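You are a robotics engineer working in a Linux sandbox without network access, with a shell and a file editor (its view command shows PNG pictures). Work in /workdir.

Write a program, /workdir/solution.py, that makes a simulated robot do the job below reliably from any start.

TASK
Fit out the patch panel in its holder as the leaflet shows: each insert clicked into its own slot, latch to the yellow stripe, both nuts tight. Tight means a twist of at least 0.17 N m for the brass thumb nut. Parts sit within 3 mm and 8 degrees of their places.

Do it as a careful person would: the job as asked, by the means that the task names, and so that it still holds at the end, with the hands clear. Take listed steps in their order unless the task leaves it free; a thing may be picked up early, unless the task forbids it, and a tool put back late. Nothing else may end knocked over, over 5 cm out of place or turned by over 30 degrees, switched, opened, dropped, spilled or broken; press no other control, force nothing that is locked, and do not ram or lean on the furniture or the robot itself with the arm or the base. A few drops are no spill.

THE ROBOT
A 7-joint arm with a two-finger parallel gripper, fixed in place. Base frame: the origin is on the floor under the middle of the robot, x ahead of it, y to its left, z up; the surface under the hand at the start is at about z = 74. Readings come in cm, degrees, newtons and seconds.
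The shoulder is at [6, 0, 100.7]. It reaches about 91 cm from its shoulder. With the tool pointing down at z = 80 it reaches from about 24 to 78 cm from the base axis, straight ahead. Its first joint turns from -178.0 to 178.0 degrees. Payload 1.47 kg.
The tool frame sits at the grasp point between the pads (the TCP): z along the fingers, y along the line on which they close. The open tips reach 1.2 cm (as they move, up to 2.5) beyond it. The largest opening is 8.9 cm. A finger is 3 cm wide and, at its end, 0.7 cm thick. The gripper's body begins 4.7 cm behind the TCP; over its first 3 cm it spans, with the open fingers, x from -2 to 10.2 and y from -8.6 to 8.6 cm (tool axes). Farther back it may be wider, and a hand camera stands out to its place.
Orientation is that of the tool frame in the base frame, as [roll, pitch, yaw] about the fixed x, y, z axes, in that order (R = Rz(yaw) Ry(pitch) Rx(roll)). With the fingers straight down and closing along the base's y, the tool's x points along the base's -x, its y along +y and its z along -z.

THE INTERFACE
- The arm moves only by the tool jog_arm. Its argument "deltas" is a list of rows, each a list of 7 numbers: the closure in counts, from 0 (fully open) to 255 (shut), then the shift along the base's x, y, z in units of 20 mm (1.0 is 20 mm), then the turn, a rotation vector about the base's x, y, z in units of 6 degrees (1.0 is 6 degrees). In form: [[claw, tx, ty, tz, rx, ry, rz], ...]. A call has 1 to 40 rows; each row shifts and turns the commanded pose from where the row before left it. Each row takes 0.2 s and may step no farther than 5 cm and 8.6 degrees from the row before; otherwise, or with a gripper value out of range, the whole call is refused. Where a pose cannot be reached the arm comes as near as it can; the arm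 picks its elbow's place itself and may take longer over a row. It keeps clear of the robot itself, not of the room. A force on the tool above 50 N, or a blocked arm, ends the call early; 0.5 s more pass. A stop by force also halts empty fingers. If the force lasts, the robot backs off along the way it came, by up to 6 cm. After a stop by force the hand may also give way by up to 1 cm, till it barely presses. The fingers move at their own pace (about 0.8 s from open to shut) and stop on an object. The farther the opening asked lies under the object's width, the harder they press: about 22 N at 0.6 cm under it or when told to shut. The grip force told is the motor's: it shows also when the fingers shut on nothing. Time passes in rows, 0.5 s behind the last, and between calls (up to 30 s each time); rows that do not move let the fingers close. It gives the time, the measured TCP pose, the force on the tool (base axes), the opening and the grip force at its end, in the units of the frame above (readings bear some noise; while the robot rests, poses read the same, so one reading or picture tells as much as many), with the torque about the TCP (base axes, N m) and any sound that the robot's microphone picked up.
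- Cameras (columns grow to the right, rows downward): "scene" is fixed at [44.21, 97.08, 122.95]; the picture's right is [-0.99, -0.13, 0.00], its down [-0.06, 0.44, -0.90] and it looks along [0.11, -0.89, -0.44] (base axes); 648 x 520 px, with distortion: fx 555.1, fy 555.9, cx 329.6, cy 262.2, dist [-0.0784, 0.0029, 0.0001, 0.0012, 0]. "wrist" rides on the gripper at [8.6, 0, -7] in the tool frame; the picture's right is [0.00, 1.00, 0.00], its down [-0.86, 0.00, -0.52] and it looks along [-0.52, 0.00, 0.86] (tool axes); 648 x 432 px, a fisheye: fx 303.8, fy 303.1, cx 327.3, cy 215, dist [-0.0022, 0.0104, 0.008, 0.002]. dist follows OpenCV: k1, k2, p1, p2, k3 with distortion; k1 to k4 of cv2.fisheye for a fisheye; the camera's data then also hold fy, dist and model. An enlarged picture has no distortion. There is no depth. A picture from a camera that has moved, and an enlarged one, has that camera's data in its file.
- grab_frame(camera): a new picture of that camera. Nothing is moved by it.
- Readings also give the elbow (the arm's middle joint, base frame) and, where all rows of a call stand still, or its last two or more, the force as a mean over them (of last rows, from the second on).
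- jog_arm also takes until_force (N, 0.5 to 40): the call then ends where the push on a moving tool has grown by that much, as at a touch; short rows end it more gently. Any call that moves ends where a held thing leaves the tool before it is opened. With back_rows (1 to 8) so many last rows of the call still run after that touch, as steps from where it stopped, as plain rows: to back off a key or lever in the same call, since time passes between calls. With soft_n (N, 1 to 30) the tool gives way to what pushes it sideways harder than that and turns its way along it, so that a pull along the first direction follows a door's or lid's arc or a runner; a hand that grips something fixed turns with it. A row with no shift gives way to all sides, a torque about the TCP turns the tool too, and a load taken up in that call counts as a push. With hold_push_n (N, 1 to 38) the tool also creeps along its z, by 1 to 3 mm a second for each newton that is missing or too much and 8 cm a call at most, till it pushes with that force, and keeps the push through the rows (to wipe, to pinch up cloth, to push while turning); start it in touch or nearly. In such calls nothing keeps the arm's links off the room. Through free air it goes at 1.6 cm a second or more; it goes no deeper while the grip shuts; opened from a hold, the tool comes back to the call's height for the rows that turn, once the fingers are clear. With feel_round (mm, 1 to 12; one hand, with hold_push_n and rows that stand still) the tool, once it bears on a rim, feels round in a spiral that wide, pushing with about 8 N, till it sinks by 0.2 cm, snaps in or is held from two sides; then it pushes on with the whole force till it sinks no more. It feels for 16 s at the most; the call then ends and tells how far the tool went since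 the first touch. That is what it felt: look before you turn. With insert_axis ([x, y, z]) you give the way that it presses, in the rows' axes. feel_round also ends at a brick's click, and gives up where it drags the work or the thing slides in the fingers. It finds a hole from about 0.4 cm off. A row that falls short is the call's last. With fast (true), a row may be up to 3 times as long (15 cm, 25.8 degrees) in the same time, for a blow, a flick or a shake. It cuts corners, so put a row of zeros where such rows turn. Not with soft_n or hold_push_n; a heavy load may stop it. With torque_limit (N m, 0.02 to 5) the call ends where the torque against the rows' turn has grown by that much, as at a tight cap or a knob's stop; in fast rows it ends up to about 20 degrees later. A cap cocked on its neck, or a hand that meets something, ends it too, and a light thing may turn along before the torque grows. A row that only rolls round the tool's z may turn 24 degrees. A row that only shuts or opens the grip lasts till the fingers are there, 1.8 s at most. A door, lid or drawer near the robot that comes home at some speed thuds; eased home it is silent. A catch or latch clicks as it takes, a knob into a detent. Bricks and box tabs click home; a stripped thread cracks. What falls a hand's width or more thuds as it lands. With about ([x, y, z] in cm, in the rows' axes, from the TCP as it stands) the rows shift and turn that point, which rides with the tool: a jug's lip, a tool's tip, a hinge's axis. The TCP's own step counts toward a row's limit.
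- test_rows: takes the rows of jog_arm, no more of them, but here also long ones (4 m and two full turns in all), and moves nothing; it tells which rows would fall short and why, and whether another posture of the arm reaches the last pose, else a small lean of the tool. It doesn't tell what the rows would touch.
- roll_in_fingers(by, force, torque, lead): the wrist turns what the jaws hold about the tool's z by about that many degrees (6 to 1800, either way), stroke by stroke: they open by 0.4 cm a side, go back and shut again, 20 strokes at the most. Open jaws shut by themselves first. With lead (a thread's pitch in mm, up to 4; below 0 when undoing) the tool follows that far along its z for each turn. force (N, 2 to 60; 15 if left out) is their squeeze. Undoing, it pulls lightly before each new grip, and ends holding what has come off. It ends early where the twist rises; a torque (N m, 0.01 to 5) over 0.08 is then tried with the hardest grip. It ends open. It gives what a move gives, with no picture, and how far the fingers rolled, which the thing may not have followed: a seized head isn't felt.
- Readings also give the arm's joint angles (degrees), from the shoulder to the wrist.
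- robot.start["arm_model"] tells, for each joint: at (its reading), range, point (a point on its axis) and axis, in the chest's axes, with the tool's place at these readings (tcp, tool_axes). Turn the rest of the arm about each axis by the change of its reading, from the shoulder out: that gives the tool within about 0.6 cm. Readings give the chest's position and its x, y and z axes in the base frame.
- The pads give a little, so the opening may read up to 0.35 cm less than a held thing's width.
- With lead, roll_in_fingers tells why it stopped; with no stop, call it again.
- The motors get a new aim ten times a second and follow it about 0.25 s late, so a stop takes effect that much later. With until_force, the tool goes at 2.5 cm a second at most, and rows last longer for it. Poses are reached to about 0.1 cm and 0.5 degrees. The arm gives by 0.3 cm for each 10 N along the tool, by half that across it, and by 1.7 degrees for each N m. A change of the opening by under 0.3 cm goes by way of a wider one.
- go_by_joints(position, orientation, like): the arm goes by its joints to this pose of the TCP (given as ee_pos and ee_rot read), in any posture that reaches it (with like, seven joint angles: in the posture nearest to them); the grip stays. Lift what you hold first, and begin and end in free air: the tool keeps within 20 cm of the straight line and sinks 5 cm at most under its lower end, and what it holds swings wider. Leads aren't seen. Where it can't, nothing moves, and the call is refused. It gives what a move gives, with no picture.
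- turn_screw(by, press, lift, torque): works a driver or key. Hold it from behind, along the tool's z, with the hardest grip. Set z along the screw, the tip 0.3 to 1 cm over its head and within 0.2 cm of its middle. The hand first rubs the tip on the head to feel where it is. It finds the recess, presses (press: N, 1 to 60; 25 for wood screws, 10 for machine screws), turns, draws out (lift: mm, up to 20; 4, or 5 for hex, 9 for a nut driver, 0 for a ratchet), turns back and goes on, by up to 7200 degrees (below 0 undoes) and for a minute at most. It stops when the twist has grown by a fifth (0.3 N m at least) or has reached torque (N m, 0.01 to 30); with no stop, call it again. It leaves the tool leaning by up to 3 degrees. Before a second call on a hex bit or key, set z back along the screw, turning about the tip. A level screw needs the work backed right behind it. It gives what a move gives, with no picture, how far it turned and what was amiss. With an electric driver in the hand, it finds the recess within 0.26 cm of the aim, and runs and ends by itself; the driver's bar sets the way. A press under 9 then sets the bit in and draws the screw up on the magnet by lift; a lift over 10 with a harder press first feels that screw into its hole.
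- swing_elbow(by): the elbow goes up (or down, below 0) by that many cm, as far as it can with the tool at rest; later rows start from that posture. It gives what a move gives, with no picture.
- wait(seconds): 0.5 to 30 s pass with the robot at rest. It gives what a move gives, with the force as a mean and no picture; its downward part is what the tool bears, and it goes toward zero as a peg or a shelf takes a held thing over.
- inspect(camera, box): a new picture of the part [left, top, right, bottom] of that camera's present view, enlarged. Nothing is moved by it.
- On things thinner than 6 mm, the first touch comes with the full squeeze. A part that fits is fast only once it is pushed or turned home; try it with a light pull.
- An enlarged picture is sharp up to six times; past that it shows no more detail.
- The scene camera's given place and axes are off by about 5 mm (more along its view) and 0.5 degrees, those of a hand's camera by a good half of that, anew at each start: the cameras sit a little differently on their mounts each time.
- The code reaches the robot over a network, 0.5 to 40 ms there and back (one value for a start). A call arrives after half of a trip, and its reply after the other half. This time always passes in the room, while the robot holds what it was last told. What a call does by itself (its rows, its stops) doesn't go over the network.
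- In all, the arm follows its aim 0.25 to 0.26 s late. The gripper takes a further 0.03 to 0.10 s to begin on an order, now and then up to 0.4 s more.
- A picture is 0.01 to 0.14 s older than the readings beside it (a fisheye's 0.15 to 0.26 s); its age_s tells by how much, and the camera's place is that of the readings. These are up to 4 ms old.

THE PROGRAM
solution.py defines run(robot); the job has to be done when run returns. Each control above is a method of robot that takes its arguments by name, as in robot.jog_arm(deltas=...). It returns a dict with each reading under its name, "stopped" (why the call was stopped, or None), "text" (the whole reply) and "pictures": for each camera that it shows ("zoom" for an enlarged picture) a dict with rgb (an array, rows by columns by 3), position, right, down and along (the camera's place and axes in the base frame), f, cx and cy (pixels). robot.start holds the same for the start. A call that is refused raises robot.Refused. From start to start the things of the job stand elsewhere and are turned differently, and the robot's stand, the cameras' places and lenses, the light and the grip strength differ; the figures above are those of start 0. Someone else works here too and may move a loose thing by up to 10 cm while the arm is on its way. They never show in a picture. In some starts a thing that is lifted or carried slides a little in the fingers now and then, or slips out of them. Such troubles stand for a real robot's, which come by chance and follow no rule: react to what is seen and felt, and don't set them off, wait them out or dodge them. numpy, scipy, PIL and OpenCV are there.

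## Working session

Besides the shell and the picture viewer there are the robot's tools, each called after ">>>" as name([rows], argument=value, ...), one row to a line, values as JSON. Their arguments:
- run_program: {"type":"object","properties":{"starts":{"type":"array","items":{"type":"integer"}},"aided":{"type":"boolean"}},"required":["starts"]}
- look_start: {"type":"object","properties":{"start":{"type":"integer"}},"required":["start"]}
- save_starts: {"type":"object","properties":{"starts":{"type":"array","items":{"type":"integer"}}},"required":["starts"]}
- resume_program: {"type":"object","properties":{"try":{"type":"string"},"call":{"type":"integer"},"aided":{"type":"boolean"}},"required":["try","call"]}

Start 0 reads:
time_s: 0.0
ee_pos: [45.15, -10.34, 102.04]
ee_rot: [180.0, 0.0, -179.9]
ft_force: [0.6, 0.1, 0.1]
ft_torque: [0.02, 0.01, 0.0]
width: 8.85
gripper_force: 0.0
joint angles: [-100.5, -47.0, 62.7, 119.8, 40.6, 87.3, 130.0]
elbow: [13.87, 18.84, 122.39]
chest position: [-0.01, 0.01, 100.69]
chest axes: [[1.0, 0.0004, 0.0], [-0.0004, 1.0, 0.0], [0.0, 0.0, 1.0]]
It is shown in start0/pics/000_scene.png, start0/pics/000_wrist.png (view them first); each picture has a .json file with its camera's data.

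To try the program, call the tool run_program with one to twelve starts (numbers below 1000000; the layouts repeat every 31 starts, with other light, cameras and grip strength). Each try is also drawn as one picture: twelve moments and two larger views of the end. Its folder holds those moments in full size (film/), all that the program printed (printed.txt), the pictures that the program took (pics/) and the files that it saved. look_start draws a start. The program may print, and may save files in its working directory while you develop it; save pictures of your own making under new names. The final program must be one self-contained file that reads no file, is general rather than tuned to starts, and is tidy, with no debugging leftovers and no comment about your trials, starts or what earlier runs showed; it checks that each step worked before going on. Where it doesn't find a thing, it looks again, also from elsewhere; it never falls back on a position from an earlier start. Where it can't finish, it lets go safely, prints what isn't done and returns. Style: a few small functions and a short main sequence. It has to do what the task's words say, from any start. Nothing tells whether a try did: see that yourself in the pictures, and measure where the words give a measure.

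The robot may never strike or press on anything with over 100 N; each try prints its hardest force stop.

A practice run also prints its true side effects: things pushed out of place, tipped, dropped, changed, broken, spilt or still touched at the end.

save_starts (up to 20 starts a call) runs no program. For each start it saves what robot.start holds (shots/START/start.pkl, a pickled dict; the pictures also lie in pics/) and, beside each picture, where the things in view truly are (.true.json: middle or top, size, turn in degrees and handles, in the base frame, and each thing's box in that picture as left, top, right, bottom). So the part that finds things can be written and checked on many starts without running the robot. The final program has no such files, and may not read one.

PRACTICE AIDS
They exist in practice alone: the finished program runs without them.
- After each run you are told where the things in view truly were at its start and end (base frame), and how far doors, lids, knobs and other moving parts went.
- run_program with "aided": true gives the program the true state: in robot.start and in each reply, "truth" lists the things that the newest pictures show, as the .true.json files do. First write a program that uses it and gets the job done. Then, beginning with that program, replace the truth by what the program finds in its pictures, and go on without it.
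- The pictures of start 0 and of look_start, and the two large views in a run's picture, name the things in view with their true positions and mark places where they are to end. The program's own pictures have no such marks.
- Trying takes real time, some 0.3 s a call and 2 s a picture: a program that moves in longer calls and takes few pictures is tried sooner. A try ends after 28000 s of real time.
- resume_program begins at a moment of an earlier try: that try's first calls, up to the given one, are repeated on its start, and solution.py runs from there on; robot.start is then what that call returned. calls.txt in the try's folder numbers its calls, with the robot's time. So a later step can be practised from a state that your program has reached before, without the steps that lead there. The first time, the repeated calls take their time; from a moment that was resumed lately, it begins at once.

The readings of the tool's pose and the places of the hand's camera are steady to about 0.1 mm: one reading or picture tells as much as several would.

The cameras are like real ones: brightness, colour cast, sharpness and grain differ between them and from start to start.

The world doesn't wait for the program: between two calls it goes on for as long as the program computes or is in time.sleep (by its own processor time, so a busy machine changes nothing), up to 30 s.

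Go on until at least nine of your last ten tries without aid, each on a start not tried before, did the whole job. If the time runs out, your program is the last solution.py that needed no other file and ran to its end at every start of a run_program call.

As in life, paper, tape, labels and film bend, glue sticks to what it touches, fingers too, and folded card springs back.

```bash
cd /workdir; ls -laR . | head -50; cat start0/pics/*.json; nproc; free -g; python3 -V; pip list 2>/dev/null
```

```text
.:
total 16
drwxr-xr-x  4 agent agent 4096 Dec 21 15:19 .
drwxr-xr-x 22 root  root  4096 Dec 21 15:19 ..
drwxr-xr-x  2 agent agent 4096 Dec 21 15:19 pics
drwxr-xr-x  3 agent agent 4096 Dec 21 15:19 start0

./pics:
total 8
drwxr-xr-x 2 agent agent 4096 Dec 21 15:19 .
drwxr-xr-x 4 agent agent 4096 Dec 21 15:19 ..

./start0:
total 12
drwxr-xr-x 3 agent agent 4096 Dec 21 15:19 .
drwxr-xr-x 4 agent agent 4096 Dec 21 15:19 ..
drwxr-xr-x 2 agent agent 4096 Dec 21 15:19 pics

./start0/pics:
total 800
drwxr-xr-x 2 agent agent   4096 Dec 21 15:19 .
drwxr-xr-x 3 agent agent   4096 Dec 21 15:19 ..
-rw-r--r-- 1 agent agent    275 Jan  1  1970 000_scene.json
-rw-r--r-- 1 agent agent 439649 Jan  1  1970 000_scene.png
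-rw-r--r-- 1 agent agent    267 Jan  1  1970 000_wrist.json
-rw-r--r-- 1 agent agent 359714 Jan  1  1970 000_wrist.png
{"position": [44.21, 97.08, 122.95], "right": [-0.9918, -0.1278, 0.0], "down": [-0.0561, 0.4352, -0.8986], "along": [0.1149, -0.8912, -0.4388], "f": 555.1, "cx": 329.6, "cy": 262.2, "fy": 555.9, "dist": [-0.0784, 0.0029, 0.0001, 0.0012, 0], "model": "radial", "age_s": 0.059}{"position": [36.49, -10.32, 109.05], "right": [-0.0024, 1.0, 0.0007], "down": [0.8549, 0.0016, 0.5189], "along": [0.5189, 0.0018, -0.8549], "f": 303.8, "cx": 327.3, "cy": 215.0, "fy": 303.1, "dist": [-0.0022, 0.0104, 0.008, 0.002], "model": "fisheye", "age_s": 0.23}2
               total        used        free      shared  buff/cache   available
Mem:               3           0           3           0           0           3
Swap:              0           0           0
Python 3.13.15
```

View /workdir/start0/pics/000_scene.png

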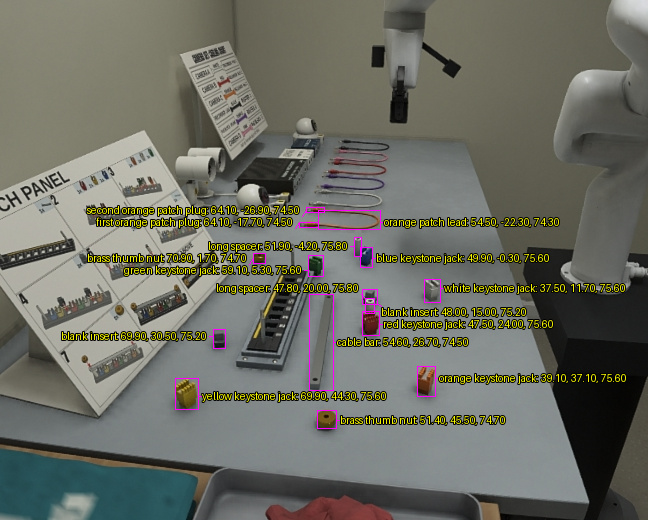

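View /workdir/start0/pics/000_wrist.png

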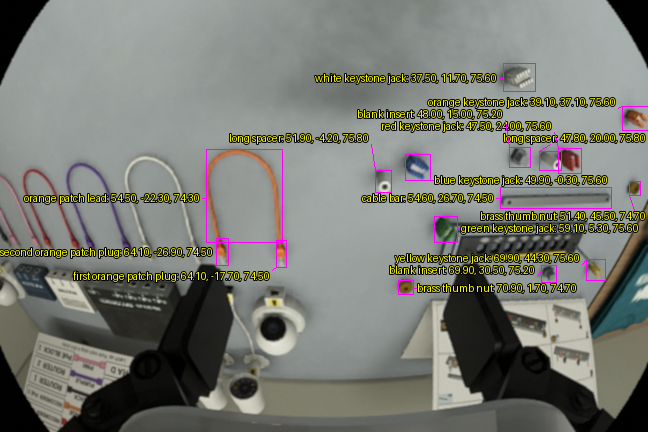

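>>> save_starts(starts=[0,1,2,3,4,5,6,7,8,9,10,11,12,13,14,15])

```text
shots/0: start.pkl, pics/000_scene.true.json, pics/000_wrist.true.json
shots/1: start.pkl, pics/000_scene.true.json, pics/000_wrist.true.json
shots/2: start.pkl, pics/000_scene.true.json, pics/000_wrist.true.json
shots/3: start.pkl, pics/000_scene.true.json, pics/000_wrist.true.json
shots/4: start.pkl, pics/000_scene.true.json, pics/000_wrist.true.json
shots/5: start.pkl, pics/000_scene.true.json, pics/000_wrist.true.json
shots/6: start.pkl, pics/000_scene.true.json, pics/000_wrist.true.json
shots/7: start.pkl, pics/000_scene.true.json, pics/000_wrist.true.json
shots/8: start.pkl, pics/000_scene.true.json, pics/000_wrist.true.json
shots/9: start.pkl, pics/000_scene.true.json, pics/000_wrist.true.json
shots/10: start.pkl, pics/000_scene.true.json, pics/000_wrist.true.json
shots/11: start.pkl, pics/000_scene.true.json, pics/000_wrist.true.json
shots/12: start.pkl, pics/000_scene.true.json, pics/000_wrist.true.json
shots/13: start.pkl, pics/000_scene.true.json, pics/000_wrist.true.json
shots/14: start.pkl, pics/000_scene.true.json, pics/000_wrist.true.json
shots/15: start.pkl, pics/000_scene.true.json, pics/000_wrist.true.json
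```

>>> look_start(start=1)

```text
time_s: 0.0
ee_pos: [45.53, 6.66, 108.86]
ee_rot: [-180.0, 0.0, 180.0]
ft_force: [-0.3, 0.3, 0.5]
ft_torque: [0.0, 0.0, 0.03]
width: 8.88
gripper_force: 0.0
joint angles: [87.1, -35.7, -56.2, 110.7, -29.0, 90.9, -143.9]
elbow: [9.61, -14.68, 126.17]
chest position: [-0.01, -0.0, 100.7]
chest axes: [[1.0, 0.0004, 0.0], [-0.0004, 1.0, 0.0], [0.0, 0.0, 1.0]]
pictures: runs/002_start1/pics/000_scene.png, runs/002_start1/pics/000_wrist.png
```

View /workdir/runs/002_start1/pics/000_scene.png

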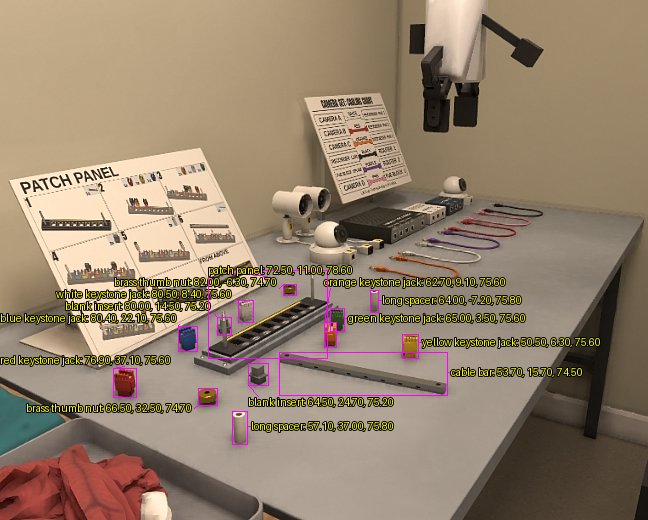

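View /workdir/runs/002_start1/pics/000_wrist.png

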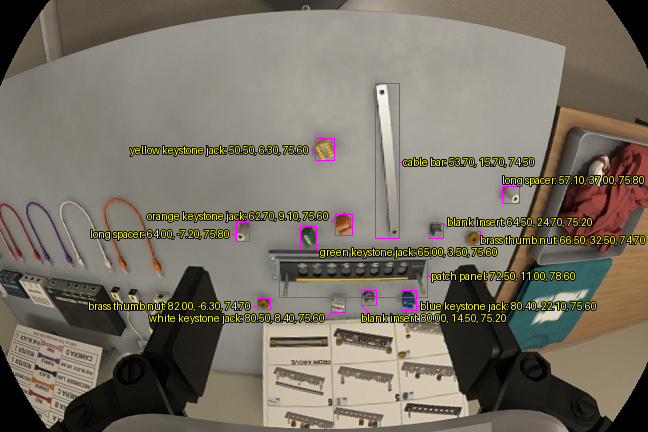

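```bash
cd /workdir; ls -R shots/0 runs; cat shots/0/pics/000_scene.true.json; echo; python3 -c "
import pickle
d=pickle.load(open('shots/0/start.pkl','rb'))
for k,v in d.items():
    if k=='pictures':
        for c,p in v.items(): print(c,{a:(b if a!='rgb' else b.shape) for a,b in p.items()})
    else: print(k,v)
import cv2,scipy,numpy,PIL;print(cv2.__version__,scipy.__version__,numpy.__version__,PIL.__version__)
"
```

```text
runs:
002_start1

runs/002_start1:
pics

runs/002_start1/pics:
000_scene.json
000_scene.png
000_wrist.json
000_wrist.png

shots/0:
pics
start.pkl

shots/0/pics:
000_scene.json
000_scene.png
000_scene.true.json
000_wrist.json
000_wrist.png
000_wrist.true.json
{"time_s": 0.0, "things": [{"name": "cable bar", "centre": [54.6, 26.7, 74.5], "size": [24.6, 1.4, 1.0], "yaw": -87.0, "tilt": 0, "foot_top_z": [74.0, 75.0], "box": [309, 294, 333, 390]}, {"name": "long spacer", "centre": [47.8, 20.0, 75.8], "size": [1.4, 1.4, 3.6], "yaw": -70.0, "tilt": 0, "foot_top_z": [74.0, 77.6], "box": [365, 298, 374, 313]}, {"name": "long spacer", "centre": [51.9, -4.2, 75.8], "size": [1.4, 1.4, 3.6], "yaw": 163.0, "tilt": 0, "foot_top_z": [74.0, 77.6], "box": [354, 237, 361, 256]}, {"name": "blue keystone jack", "centre": [49.9, -0.3, 75.6], "size": [1.7, 2.3, 3.3], "yaw": 156.0, "tilt": 0, "foot_top_z": [74.0, 77.3], "box": [360, 247, 372, 267]}, {"name": "yellow keystone jack", "centre": [69.9, 44.3, 75.6], "size": [1.7, 2.3, 3.3], "yaw": 150.0, "tilt": 0, "foot_top_z": [74.0, 77.3], "box": [175, 378, 198, 409]}, {"name": "blank insert", "centre": [69.9, 30.5, 75.2], "size": [1.7, 2.3, 2.5], "yaw": -165.0, "tilt": 0, "foot_top_z": [74.0, 76.5], "box": [213, 329, 225, 348]}, {"name": "red keystone jack", "centre": [47.5, 24.0, 75.6], "size": [1.7, 2.3, 3.3], "yaw": -62.0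, "tilt": 0, "foot_top_z": [74.0, 77.3], "box": [362, 311, 379, 335]}, {"name": "green keystone jack", "centre": [59.1, 5.3, 75.6], "size": [1.7, 2.3, 3.3], "yaw": -117.0, "tilt": 0, "foot_top_z": [74.0, 77.3], "box": [308, 255, 323, 276]}, {"name": "white keystone jack", "centre": [37.5, 11.7, 75.6], "size": [1.7, 2.3, 3.3], "yaw": -146.0, "tilt": 0, "foot_top_z": [74.0, 77.3], "box": [424, 279, 440, 302]}, {"name": "blank insert", "centre": [48.0, 15.0, 75.2], "size": [1.7, 2.3, 2.5], "yaw": 69.0, "tilt": 0, "foot_top_z": [74.0, 76.5], "box": [362, 289, 377, 304]}, {"name": "orange keystone jack", "centre": [39.1, 37.1, 75.6], "size": [1.7, 2.3, 3.3], "yaw": 160.0, "tilt": 0, "foot_top_z": [74.0, 77.3], "box": [417, 366, 435, 396]}, {"name": "brass thumb nut", "centre": [51.4, 45.5, 74.7], "size": [2.4, 2.4, 1.4], "yaw": -92.0, "tilt": 0, "foot_top_z": [74.0, 75.4], "box": [317, 410, 336, 428]}, {"name": "brass thumb nut", "centre": [70.9, 1.7, 74.7], "size": [2.4, 2.4, 1.4], "yaw": 163.0, "tilt": 0, "foot_top_z": [74.0, 75.4], "box": [253, 253, 265, 263]}, {"name": "orange patch lead", "centre": [54.5, -22.3, 74.3], "corners": [[50.1, -18.8, 74.2], [50.1, -25.7, 74.2], [62.0, -26.9, 74.5], [62.0, -17.7, 74.5]], "top_z": 74.5, "box": [318, 210, 380, 229]}, {"name": "first orange patch plug", "centre": [64.1, -17.7, 74.5], "size": [1.3, 1.0, 4.5], "yaw": -90.0, "tilt": 90, "foot_top_z": [74.0, 75.0], "box": [299, 222, 318, 227]}, {"name": "second orange patch plug", "centre": [64.1, -26.9, 74.5], "size": [1.3, 1.0, 4.5], "yaw": -90.0, "tilt": 90, "foot_top_z": [74.0, 75.0], "box": [306, 207, 324, 212]}]}
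stopped None
text time_s: 0.0
ee_pos: [45.15, -10.34, 102.04]
ee_rot: [180.0, 0.0, -179.9]
ft_force: [0.6, 0.1, 0.1]
ft_torque: [0.02, 0.01, 0.0]
width: 8.85
gripper_force: 0.0
joint angles: [-100.5, -47.0, 62.7, 119.8, 40.6, 87.3, 130.0]
elbow: [13.87, 18.84, 122.39]
chest position: [-0.01, 0.01, 100.69]
chest axes: [[1.0, 0.0004, 0.0], [-0.0004, 1.0, 0.0], [0.0, 0.0, 1.0]]
time_s 0.0
ee_pos [45.15, -10.34, 102.04]
ee_rot [180.0, 0.0, -179.9]
ft_force [0.6, 0.1, 0.1]
ft_torque [0.02, 0.01, 0.0]
width 8.85
gripper_force 0.0
joint angles [-100.5, -47.0, 62.7, 119.8, 40.6, 87.3, 130.0]
elbow [13.87, 18.84, 122.39]
chest position [-0.01, 0.01, 100.69]
chest axes [[1.0, 0.0004, 0.0], [-0.0004, 1.0, 0.0], [0.0, 0.0, 1.0]]
scene {'position': array([ 44.21,  97.08, 122.95]), 'right': array([-0.9918, -0.1278,  0.    ]), 'down': array([-0.0561,  0.4352, -0.8986]), 'along': array([ 0.1149, -0.8912, -0.4388]), 'f': 555.1, 'cx': 329.6, 'cy': 262.2, 'fy': 555.9, 'dist': array([-0.0784,  0.0029,  0.0001,  0.0012,  0.    ]), 'model': 'radial', 'age_s': 0.059, 'rgb': (520, 648, 3)}
wrist {'position': array([ 36.49, -10.32, 109.05]), 'right': array([-2.4e-03,  1.0e+00,  7.0e-04]), 'down': array([0.8549, 0.0016, 0.5189]), 'along': array([ 0.5189,  0.0018, -0.8549]), 'f': 303.8, 'cx': 327.3, 'cy': 215.0, 'fy': 303.1, 'dist': array([-0.0022,  0.0104,  0.008 ,  0.002 ]), 'model': 'fisheye', 'age_s': 0.23, 'rgb': (432, 648, 3)}
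arm_model {'at': [-100.46, -47.0, 62.68, 119.78, 40.58, 87.29, 130.02], 'range': [[-175.0, 175.0], [-116.0, 118.0], [-175.0, 175.0], [-3.0, 181.0], [-175.0, 175.0], [-95.0, 178.0], [-175.0, 175.0]], 'point': [[6.0, 0.0, 0.0], [6.0, 0.0, 0.0], [9.89, 21.07, 19.98], [14.18, 18.61, 21.74], [40.24, -4.53, 26.0], [40.24, -4.53, 26.0], [45.13, -10.35, 16.3]], 'axis': [[0.0, 0.0, 1.0], [0.9834, -0.1815, 0.0], [0.1327, 0.7193, 0.6819], [0.5612, 0.5126, -0.6499], [0.6431, -0.7643, -0.0475], [0.7652, 0.6438, 0.0], [-0.0001, 0.0001, -1.0]], 'slides': [False, False, False, False, False, False, False], 'tcp': [45.13, -10.35, 1.32], 'tool_axes': [[-1.0, -0.0011, 0.0001], [-0.0011, 1.0, 0.0001], [-0.0001, 0.0001, -1.0]]}
4.12.0 1.16.1 2.3.5 12.3.0
```

>>> save_starts(starts=[16,17,18,19,20,21,22,23,24,25,26,27,28,29,30,31,32,33,62,93])

```text
shots/16: start.pkl, pics/000_scene.true.json, pics/000_wrist.true.json
shots/17: start.pkl, pics/000_scene.true.json, pics/000_wrist.true.json
shots/18: start.pkl, pics/000_scene.true.json, pics/000_wrist.true.json
shots/19: start.pkl, pics/000_scene.true.json, pics/000_wrist.true.json
shots/20: start.pkl, pics/000_scene.true.json, pics/000_wrist.true.json
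shots/21: start.pkl, pics/000_scene.true.json, pics/000_wrist.true.json
shots/22: start.pkl, pics/000_scene.true.json, pics/000_wrist.true.json
shots/23: start.pkl, pics/000_scene.true.json, pics/000_wrist.true.json
shots/24: start.pkl, pics/000_scene.true.json, pics/000_wrist.true.json
shots/25: start.pkl, pics/000_scene.true.json, pics/000_wrist.true.json
shots/26: start.pkl, pics/000_scene.true.json, pics/000_wrist.true.json
shots/27: start.pkl, pics/000_scene.true.json, pics/000_wrist.true.json
shots/28: start.pkl, pics/000_scene.true.json, pics/000_wrist.true.json
shots/29: start.pkl, pics/000_scene.true.json, pics/000_wrist.true.json
shots/30: start.pkl, pics/000_scene.true.json, pics/000_wrist.true.json
shots/31: start.pkl, pics/000_scene.true.json, pics/000_wrist.true.json
shots/32: start.pkl, pics/000_scene.true.json, pics/000_wrist.true.json
shots/33: start.pkl, pics/000_scene.true.json, pics/000_wrist.true.json
shots/62: start.pkl, pics/000_scene.true.json, pics/000_wrist.true.json
shots/93: start.pkl, pics/000_scene.true.json, pics/000_wrist.true.json
```

```bash
cd /workdir; mkdir -p tmp; cat > tmp/survey.py <<'E'
import pickle,json,numpy as np,cv2,glob,os
ims=[];ws=[]
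for s in range(31):
    if not os.path.exists(f'shots/{s}/start.pkl'): continue
    d=pickle.load(open(f'shots/{s}/start.pkl','rb'))
    T={}
    for c in ('scene','wrist'):
        for t in json.load(open(f'shots/{s}/pics/000_{c}.true.json'))['things']:
            T[(t['name'],tuple(t['centre']))]=t
    print(s,d['ee_pos'],d['ee_rot'],d['pictures']['scene']['position'],d['joint angles'])
    for k,t in sorted(T.items()):
        if 'patch plug' in k[0] or 'lead' in k[0]: continue
        print('   ',t['name'],t['centre'],t.get('size'),t.get('yaw'),t.get('tilt'),{a:b for a,b in t.items() if a not in('name','centre','size','yaw','tilt','box')})
    a=d['pictures']['scene']['rgb'].copy();cv2.putText(a,str(s),(10,40),0,1.3,(255,0,0),3);ims.append(a)
    a=d['pictures']['wrist']['rgb'].copy();cv2.putText(a,str(s),(10,40),0,1.3,(255,0,0),3);ws.append(a)
def sheet(L,name,n=3):
    while len(L)%n: L=L+[L[0]*0]
    cv2.imwrite(name,np.vstack([np.hstack(L[i:i+n]) for i in range(0,len(L),n)])[:,:,::-1])
for i in range(0,len(ims),9):
    sheet(ims[i:i+9],f'tmp/sc{i//9}.png');sheet(ws[i:i+9],f'tmp/wr{i//9}.png')
E
sleep 20; python3 tmp/survey.py > tmp/survey.txt; head -70 tmp/survey.txt; grep -v '^   ' tmp/survey.txt
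```

```text
0 [45.15, -10.34, 102.04] [180.0, 0.0, -179.9] [ 44.21  97.08 122.95] [-100.5, -47.0, 62.7, 119.8, 40.6, 87.3, 130.0]
    blank insert [48.0, 15.0, 75.2] [1.7, 2.3, 2.5] 69.0 0 {'foot_top_z': [74.0, 76.5]}
    blank insert [69.9, 30.5, 75.2] [1.7, 2.3, 2.5] -165.0 0 {'foot_top_z': [74.0, 76.5]}
    blue keystone jack [49.9, -0.3, 75.6] [1.7, 2.3, 3.3] 156.0 0 {'foot_top_z': [74.0, 77.3]}
    brass thumb nut [51.4, 45.5, 74.7] [2.4, 2.4, 1.4] -92.0 0 {'foot_top_z': [74.0, 75.4]}
    brass thumb nut [70.9, 1.7, 74.7] [2.4, 2.4, 1.4] 163.0 0 {'foot_top_z': [74.0, 75.4]}
    cable bar [54.6, 26.7, 74.5] [24.6, 1.4, 1.0] -87.0 0 {'foot_top_z': [74.0, 75.0]}
    green keystone jack [59.1, 5.3, 75.6] [1.7, 2.3, 3.3] -117.0 0 {'foot_top_z': [74.0, 77.3]}
    long spacer [47.8, 20.0, 75.8] [1.4, 1.4, 3.6] -70.0 0 {'foot_top_z': [74.0, 77.6]}
    long spacer [51.9, -4.2, 75.8] [1.4, 1.4, 3.6] 163.0 0 {'foot_top_z': [74.0, 77.6]}
    orange keystone jack [39.1, 37.1, 75.6] [1.7, 2.3, 3.3] 160.0 0 {'foot_top_z': [74.0, 77.3]}
    red keystone jack [47.5, 24.0, 75.6] [1.7, 2.3, 3.3] -62.0 0 {'foot_top_z': [74.0, 77.3]}
    white keystone jack [37.5, 11.7, 75.6] [1.7, 2.3, 3.3] -146.0 0 {'foot_top_z': [74.0, 77.3]}
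    yellow keystone jack [69.9, 44.3, 75.6] [1.7, 2.3, 3.3] 150.0 0 {'foot_top_z': [74.0, 77.3]}
1 [45.53, 6.66, 108.86] [-180.0, 0.0, 180.0] [ 15.07  82.57 114.32] [87.1, -35.7, -56.2, 110.7, -29.0, 90.9, -143.9]
    blank insert [64.5, 24.7, 75.2] [1.7, 2.3, 2.5] -94.0 0 {'foot_top_z': [74.0, 76.5]}
    blank insert [80.0, 14.5, 75.2] [1.7, 2.3, 2.5] -41.0 0 {'foot_top_z': [74.0, 76.5]}
    blue keystone jack [80.4, 22.1, 75.6] [1.7, 2.3, 3.3] 165.0 0 {'foot_top_z': [74.0, 77.3]}
    brass thumb nut [66.5, 32.5, 74.7] [2.4, 2.4, 1.4] -169.0 0 {'foot_top_z': [74.0, 75.4]}
    brass thumb nut [82.0, -6.3, 74.7] [2.4, 2.4, 1.4] 70.0 0 {'foot_top_z': [74.0, 75.4]}
    cable bar [53.7, 15.7, 74.5] [24.6, 1.4, 1.0] 9.0 0 {'foot_top_z': [74.0, 75.0]}
    green keystone jack [65.0, 3.5, 75.6] [1.7, 2.3, 3.3] 117.0 0 {'foot_top_z': [74.0, 77.3]}
    long spacer [57.1, 37.0, 75.8] [1.4, 1.4, 3.6] -138.0 0 {'foot_top_z': [74.0, 77.6]}
    long spacer [64.0, -7.2, 75.8] [1.4, 1.4, 3.6] -107.0 0 {'foot_top_z': [74.0, 77.6]}
    orange keystone jack [62.7, 9.1, 75.6] [1.7, 2.3, 3.3] 30.0 0 {'foot_top_z': [74.0, 77.3]}
    patch panel [72.5, 11.0, 78.6] [25.4, 4.4, 6.8] -90.0 0 {'foot_top_z': [75.2, 82.0]}
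    red keystone jack [76.9, 37.1, 75.6] [1.7, 2.3, 3.3] 110.0 0 {'foot_top_z': [74.0, 77.3]}
    white keystone jack [80.5, 8.4, 75.6] [1.7, 2.3, 3.3] 161.0 0 {'foot_top_z': [74.0, 77.3]}
    yellow keystone jack [50.5, 6.3, 75.6] [1.7, 2.3, 3.3] -64.0 0 {'foot_top_z': [74.0, 77.3]}
2 [39.21, 14.44, 107.11] [180.0, 0.0, 180.0] [ 27.91 -63.07 113.04] [72.4, -30.4, -37.3, 121.4, -17.9, 83.9, -139.0]
    blank insert [76.5, 3.3, 75.2] [1.7, 2.3, 2.5] 155.0 0 {'foot_top_z': [74.0, 76.5]}
    blank insert [80.3, 36.6, 75.2] [1.7, 2.3, 2.5] -138.0 0 {'foot_top_z': [74.0, 76.5]}
    blue keystone jack [55.9, -9.7, 75.6] [1.7, 2.3, 3.3] 94.0 0 {'foot_top_z': [74.0, 77.3]}
    brass thumb nut [59.5, 38.7, 74.7] [2.4, 2.4, 1.4] 63.0 0 {'foot_top_z': [74.0, 75.4]}
    brass thumb nut [69.5, -13.0, 74.7] [2.4, 2.4, 1.4] -93.0 0 {'foot_top_z': [74.0, 75.4]}
    cable bar [59.6, 10.1, 74.5] [24.6, 1.4, 1.0] 100.0 0 {'foot_top_z': [74.0, 75.0]}
    green keystone jack [61.8, -18.5, 75.6] [1.7, 2.3, 3.3] -88.0 0 {'foot_top_z': [74.0, 77.3]}
    long spacer [67.5, -17.7, 75.8] [1.4, 1.4, 3.6] -35.0 0 {'foot_top_z': [74.0, 77.6]}
    long spacer [73.8, 15.4, 75.8] [1.4, 1.4, 3.6] 20.0 0 {'foot_top_z': [74.0, 77.6]}
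    orange keystone jack [59.5, -4.9, 75.6] [1.7, 2.3, 3.3] -11.0 0 {'foot_top_z': [74.0, 77.3]}
    patch panel [67.5, 11.0, 78.6] [25.4, 4.4, 6.8] -90.0 0 {'foot_top_z': [75.2, 82.0]}
    red keystone jack [59.1, -14.2, 75.6] [1.7, 2.3, 3.3] -110.0 0 {'foot_top_z': [74.0, 77.3]}
    white keystone jack [70.7, -8.5, 75.6] [1.7, 2.3, 3.3] -124.0 0 {'foot_top_z': [74.0, 77.3]}
    yellow keystone jack [53.4, 35.6, 75.6] [1.7, 2.3, 3.3] -81.0 0 {'foot_top_z': [74.0, 77.3]}
3 [47.34, -0.38, 102.07] [-179.9, 0.0, 180.0] [-19.19  51.52 114.8 ] [83.4, -41.5, -64.0, 118.7, -36.9, 84.0, -149.1]
    blank insert [73.6, 11.6, 75.2] [1.7, 2.3, 2.5] 113.0 0 {'foot_top_z': [74.0, 76.5]}
    blank insert [78.2, -19.9, 75.2] [1.7, 2.3, 2.5] -24.0 0 {'foot_top_z': [74.0, 76.5]}
    blue keystone jack [48.1, 5.5, 75.6] [1.7, 2.3, 3.3] 148.0 0 {'foot_top_z': [74.0, 77.3]}
    brass thumb nut [53.6, 30.7, 74.7] [2.4, 2.4, 1.4] -42.0 0 {'foot_top_z': [74.0, 75.4]}
    brass thumb nut [62.3, -17.3, 74.7] [2.4, 2.4, 1.4] -150.0 0 {'foot_top_z': [74.0, 75.4]}
    cable bar [60.8, 16.8, 74.5] [24.6, 1.4, 1.0] -88.0 0 {'foot_top_z': [74.0, 75.0]}
    green keystone jack [41.9, 2.6, 75.6] [1.7, 2.3, 3.3] -81.0 0 {'foot_top_z': [74.0, 77.3]}
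    long spacer [63.0, -10.1, 75.8] [1.4, 1.4, 3.6] -79.0 0 {'foot_top_z': [74.0, 77.6]}
    long spacer [74.0, 23.1, 75.8] [1.4, 1.4, 3.6] 161.0 0 {'foot_top_z': [74.0, 77.6]}
    orange keystone jack [53.0, 13.8, 75.6] [1.7, 2.3, 3.3] -156.0 0 {'foot_top_z': [74.0, 77.3]}
    patch panel [67.5, 11.0, 78.6] [25.4, 4.4, 6.8] -90.0 0 {'foot_top_z': [75.2, 82.0]}
    red keystone jack [53.6, 38.6, 75.6] [1.7, 2.3, 3.3] -106.0 0 {'foot_top_z': [74.0, 77.3]}
    white keystone jack [72.0, 6.7, 75.6] [1.7, 2.3, 3.3] -14.0 0 {'foot_top_z': [74.0, 77.3]}
    yellow keystone jack [56.2, 19.5, 75.6] [1.7, 2.3, 3.3] 55.0 0 {'foot_top_z': [74.0, 77.3]}
4 [45.46, -8.84, 102.65] [-180.0, 0.0, -180.0] [-59.67 -31.51 119.41] [-98.6, -47.3, 62.1, 118.9, 40.5, 88.5, 132.1]
    blank insert [53.3, -22.4, 75.2] [1.7, 2.3, 2.5] 25.0 0 {'foot_top_z': [74.0, 76.5]}
    blank insert [59.1, -14.0, 75.2] [1.7, 2.3, 2.5] 70.0 0 {'foot_top_z': [74.0, 76.5]}
    blue keystone jack [72.7, -29.4, 75.6] [1.7, 2.3, 3.3] 155.0 0 {'foot_top_z': [74.0, 77.3]}
    brass thumb nut [35.5, -21.5, 74.7] [2.4, 2.4, 1.4] -2.0 0 {'foot_top_z': [74.0, 75.4]}
    brass thumb nut [67.0, -4.9, 74.7] [2.4, 2.4, 1.4] -118.0 0 {'foot_top_z': [74.0, 75.4]}
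    cable bar [56.8, -27.4, 74.5] [24.6, 1.4, 1.0] -127.0 0 {'foot_top_z': [74.0, 75.0]}
    green keystone jack [49.7, -50.7, 75.6] [1.7, 2.3, 3.3] 105.0 0 {'foot_top_z': [74.0, 77.3]}
    long spacer [46.5, -22.9, 75.8] [1.4, 1.4, 3.6] -178.0 0 {'foot_top_z': [74.0, 77.6]}
    long spacer [81.7, -23.7, 75.8] [1.4, 1.4, 3.6] 153.0 0 {'foot_top_z': [74.0, 77.6]}
    orange keystone jack [49.4, -12.3, 75.6] [1.7, 2.3, 3.3] 111.0 0 {'foot_top_z': [74.0, 77.3]}
0 [45.15, -10.34, 102.04] [180.0, 0.0, -179.9] [ 44.21  97.08 122.95] [-100.5, -47.0, 62.7, 119.8, 40.6, 87.3, 130.0]
1 [45.53, 6.66, 108.86] [-180.0, 0.0, 180.0] [ 15.07  82.57 114.32] [87.1, -35.7, -56.2, 110.7, -29.0, 90.9, -143.9]
2 [39.21, 14.44, 107.11] [180.0, 0.0, 180.0] [ 27.91 -63.07 113.04] [72.4, -30.4, -37.3, 121.4, -17.9, 83.9, -139.0]
3 [47.34, -0.38, 102.07] [-179.9, 0.0, 180.0] [-19.19  51.52 114.8 ] [83.4, -41.5, -64.0, 118.7, -36.9, 84.0, -149.1]
4 [45.46, -8.84, 102.65] [-180.0, 0.0, -180.0] [-59.67 -31.51 119.41] [-98.6, -47.3, 62.1, 118.9, 40.5, 88.5, 132.1]
5 [45.09, 24.94, 105.39] [180.0, 0.0, -180.0] [ 23.48 -54.28 113.32] [32.4, -3.1, 0.1, 106.1, 0.0, 77.0, -147.5]
6 [20.32, 46.69, 100.15] [-180.0, 0.0, -180.0] [-59.76  38.52 110.54] [70.0, 2.4, 3.0, 108.4, -0.1, 69.2, -106.9]
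7 [43.19, 10.66, 100.09] [180.0, 0.0, -180.0] [ 40.14 114.23 108.99] [90.4, -40.4, -58.8, 126.6, -34.3, 79.4, -133.9]
8 [45.77, 27.51, 102.5] [180.0, 0.0, -180.0] [ -6.08  97.51 113.22] [31.2, 1.0, 3.4, 106.2, -0.1, 72.8, -145.3]
9 [46.27, -16.74, 108.58] [180.0, 0.0, -180.0] [-11.08  72.75 116.46] [-52.4, -9.3, 27.1, 106.2, 4.3, 82.1, 153.8]
10 [40.94, -34.28, 105.35] [180.0, 0.0, -180.0] [  7.79  76.74 110.46] [-57.9, 2.0, 13.7, 100.5, -0.5, 77.6, 135.9]
11 [45.79, 0.92, 108.77] [-180.0, 0.0, 180.0] [ 14.42  87.81 117.9 ] [82.0, -39.4, -56.5, 111.0, -32.0, 92.9, -149.2]
12 [45.27, 9.7, 98.98] [180.0, 0.0, -180.0] [  9.66 -49.85 115.94] [94.0, -40.4, -64.3, 124.7, -36.7, 78.4, -135.2]
13 [45.53, -8.34, 106.4] [-180.0, 0.0, -179.9] [ -2.73  81.12 127.12] [-97.3, -44.1, 59.6, 113.4, 36.9, 92.2, 134.9]
14 [43.56, -15.02, 104.53] [180.0, 0.0, -180.0] [ 13.82 -59.57 105.95] [-45.7, -15.6, 20.9, 119.0, 5.7, 75.6, 153.1]
15 [36.58, 28.36, 109.42] [-180.0, 0.0, -180.0] [  0.28 -53.13 105.34] [41.0, -11.8, 1.6, 108.6, 0.3, 83.2, -137.5]
16 [41.62, 20.24, 106.44] [-180.0, 0.0, 180.0] [-23.86 -76.98 129.31] [65.2, -16.1, -30.8, 115.0, -8.3, 79.0, -143.0]
17 [41.64, 20.18, 102.97] [180.0, 0.0, -180.0] [  5.83 -48.32 130.1 ] [65.0, -15.9, -31.5, 120.5, -8.6, 73.4, -143.0]
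18 [41.79, 33.26, 107.07] [180.0, 0.0, -180.0] [ 23.21  95.09 127.04] [41.1, 1.8, 1.8, 97.8, -0.1, 80.4, -137.1]
19 [25.6, 43.87, 103.49] [-180.0, 0.0, 180.0] [-11.96  69.85 113.32] [64.1, 0.2, 1.8, 105.5, 0.0, 74.3, -114.1]
20 [43.27, 31.28, 104.18] [180.0, 0.0, 180.0] [ 18.7   80.06 122.58] [37.9, 1.4, 2.1, 103.0, -0.1, 75.6, -139.9]
21 [42.43, -1.64, 102.03] [-179.9, 0.1, 180.0] [-31.6  103.75 131.35] [76.3, -51.7, -55.4, 126.7, -40.3, 89.3, -145.0]
22 [44.83, 11.53, 101.64] [180.0, 0.0, -180.0] [ -2.9   74.76 114.69] [96.3, -39.7, -62.0, 121.1, -34.7, 81.9, -133.5]
23 [30.9, 32.55, 106.72] [180.0, 0.0, 180.0] [ 36.05 -55.1  110.19] [51.2, -13.5, 1.2, 114.6, 0.3, 78.8, -127.7]
24 [15.75, 33.98, 108.28] [-180.0, 0.0, -179.9] [ 18.61  94.33 124.19] [73.3, -24.2, 0.5, 121.4, 0.2, 82.8, -106.3]
25 [47.32, -21.19, 103.07] [180.0, 0.0, 180.0] [ -9.24 -89.44 118.92] [-27.5, -2.8, 0.3, 109.6, 0.0, 73.2, 152.8]
26 [45.38, -24.68, 102.63] [180.0, 0.0, -180.0] [  1.99 -61.31 112.05] [-32.0, -2.6, -0.1, 110.1, 0.0, 72.5, 147.9]
27 [46.06, -4.86, 108.76] [-180.0, 0.0, -179.9] [  3.1  -44.63 117.54] [-95.2, -45.4, 58.4, 109.3, 37.7, 96.9, 138.8]
28 [45.46, 8.72, 103.44] [180.0, 0.0, -180.0] [-17.79  59.04 120.22] [93.9, -41.4, -60.9, 118.5, -35.4, 85.7, -136.4]
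29 [44.6, -12.5, 105.33] [-180.0, 0.0, -179.9] [  2.7  -65.28 106.5 ] [-101.9, -42.7, 60.3, 115.1, 36.1, 89.6, 129.9]
30 [30.49, 29.73, 99.61] [180.0, 0.0, -180.0] [ 19.48  90.22 121.09] [49.8, -17.3, 0.6, 129.8, 0.2, 67.5, -129.7]
```

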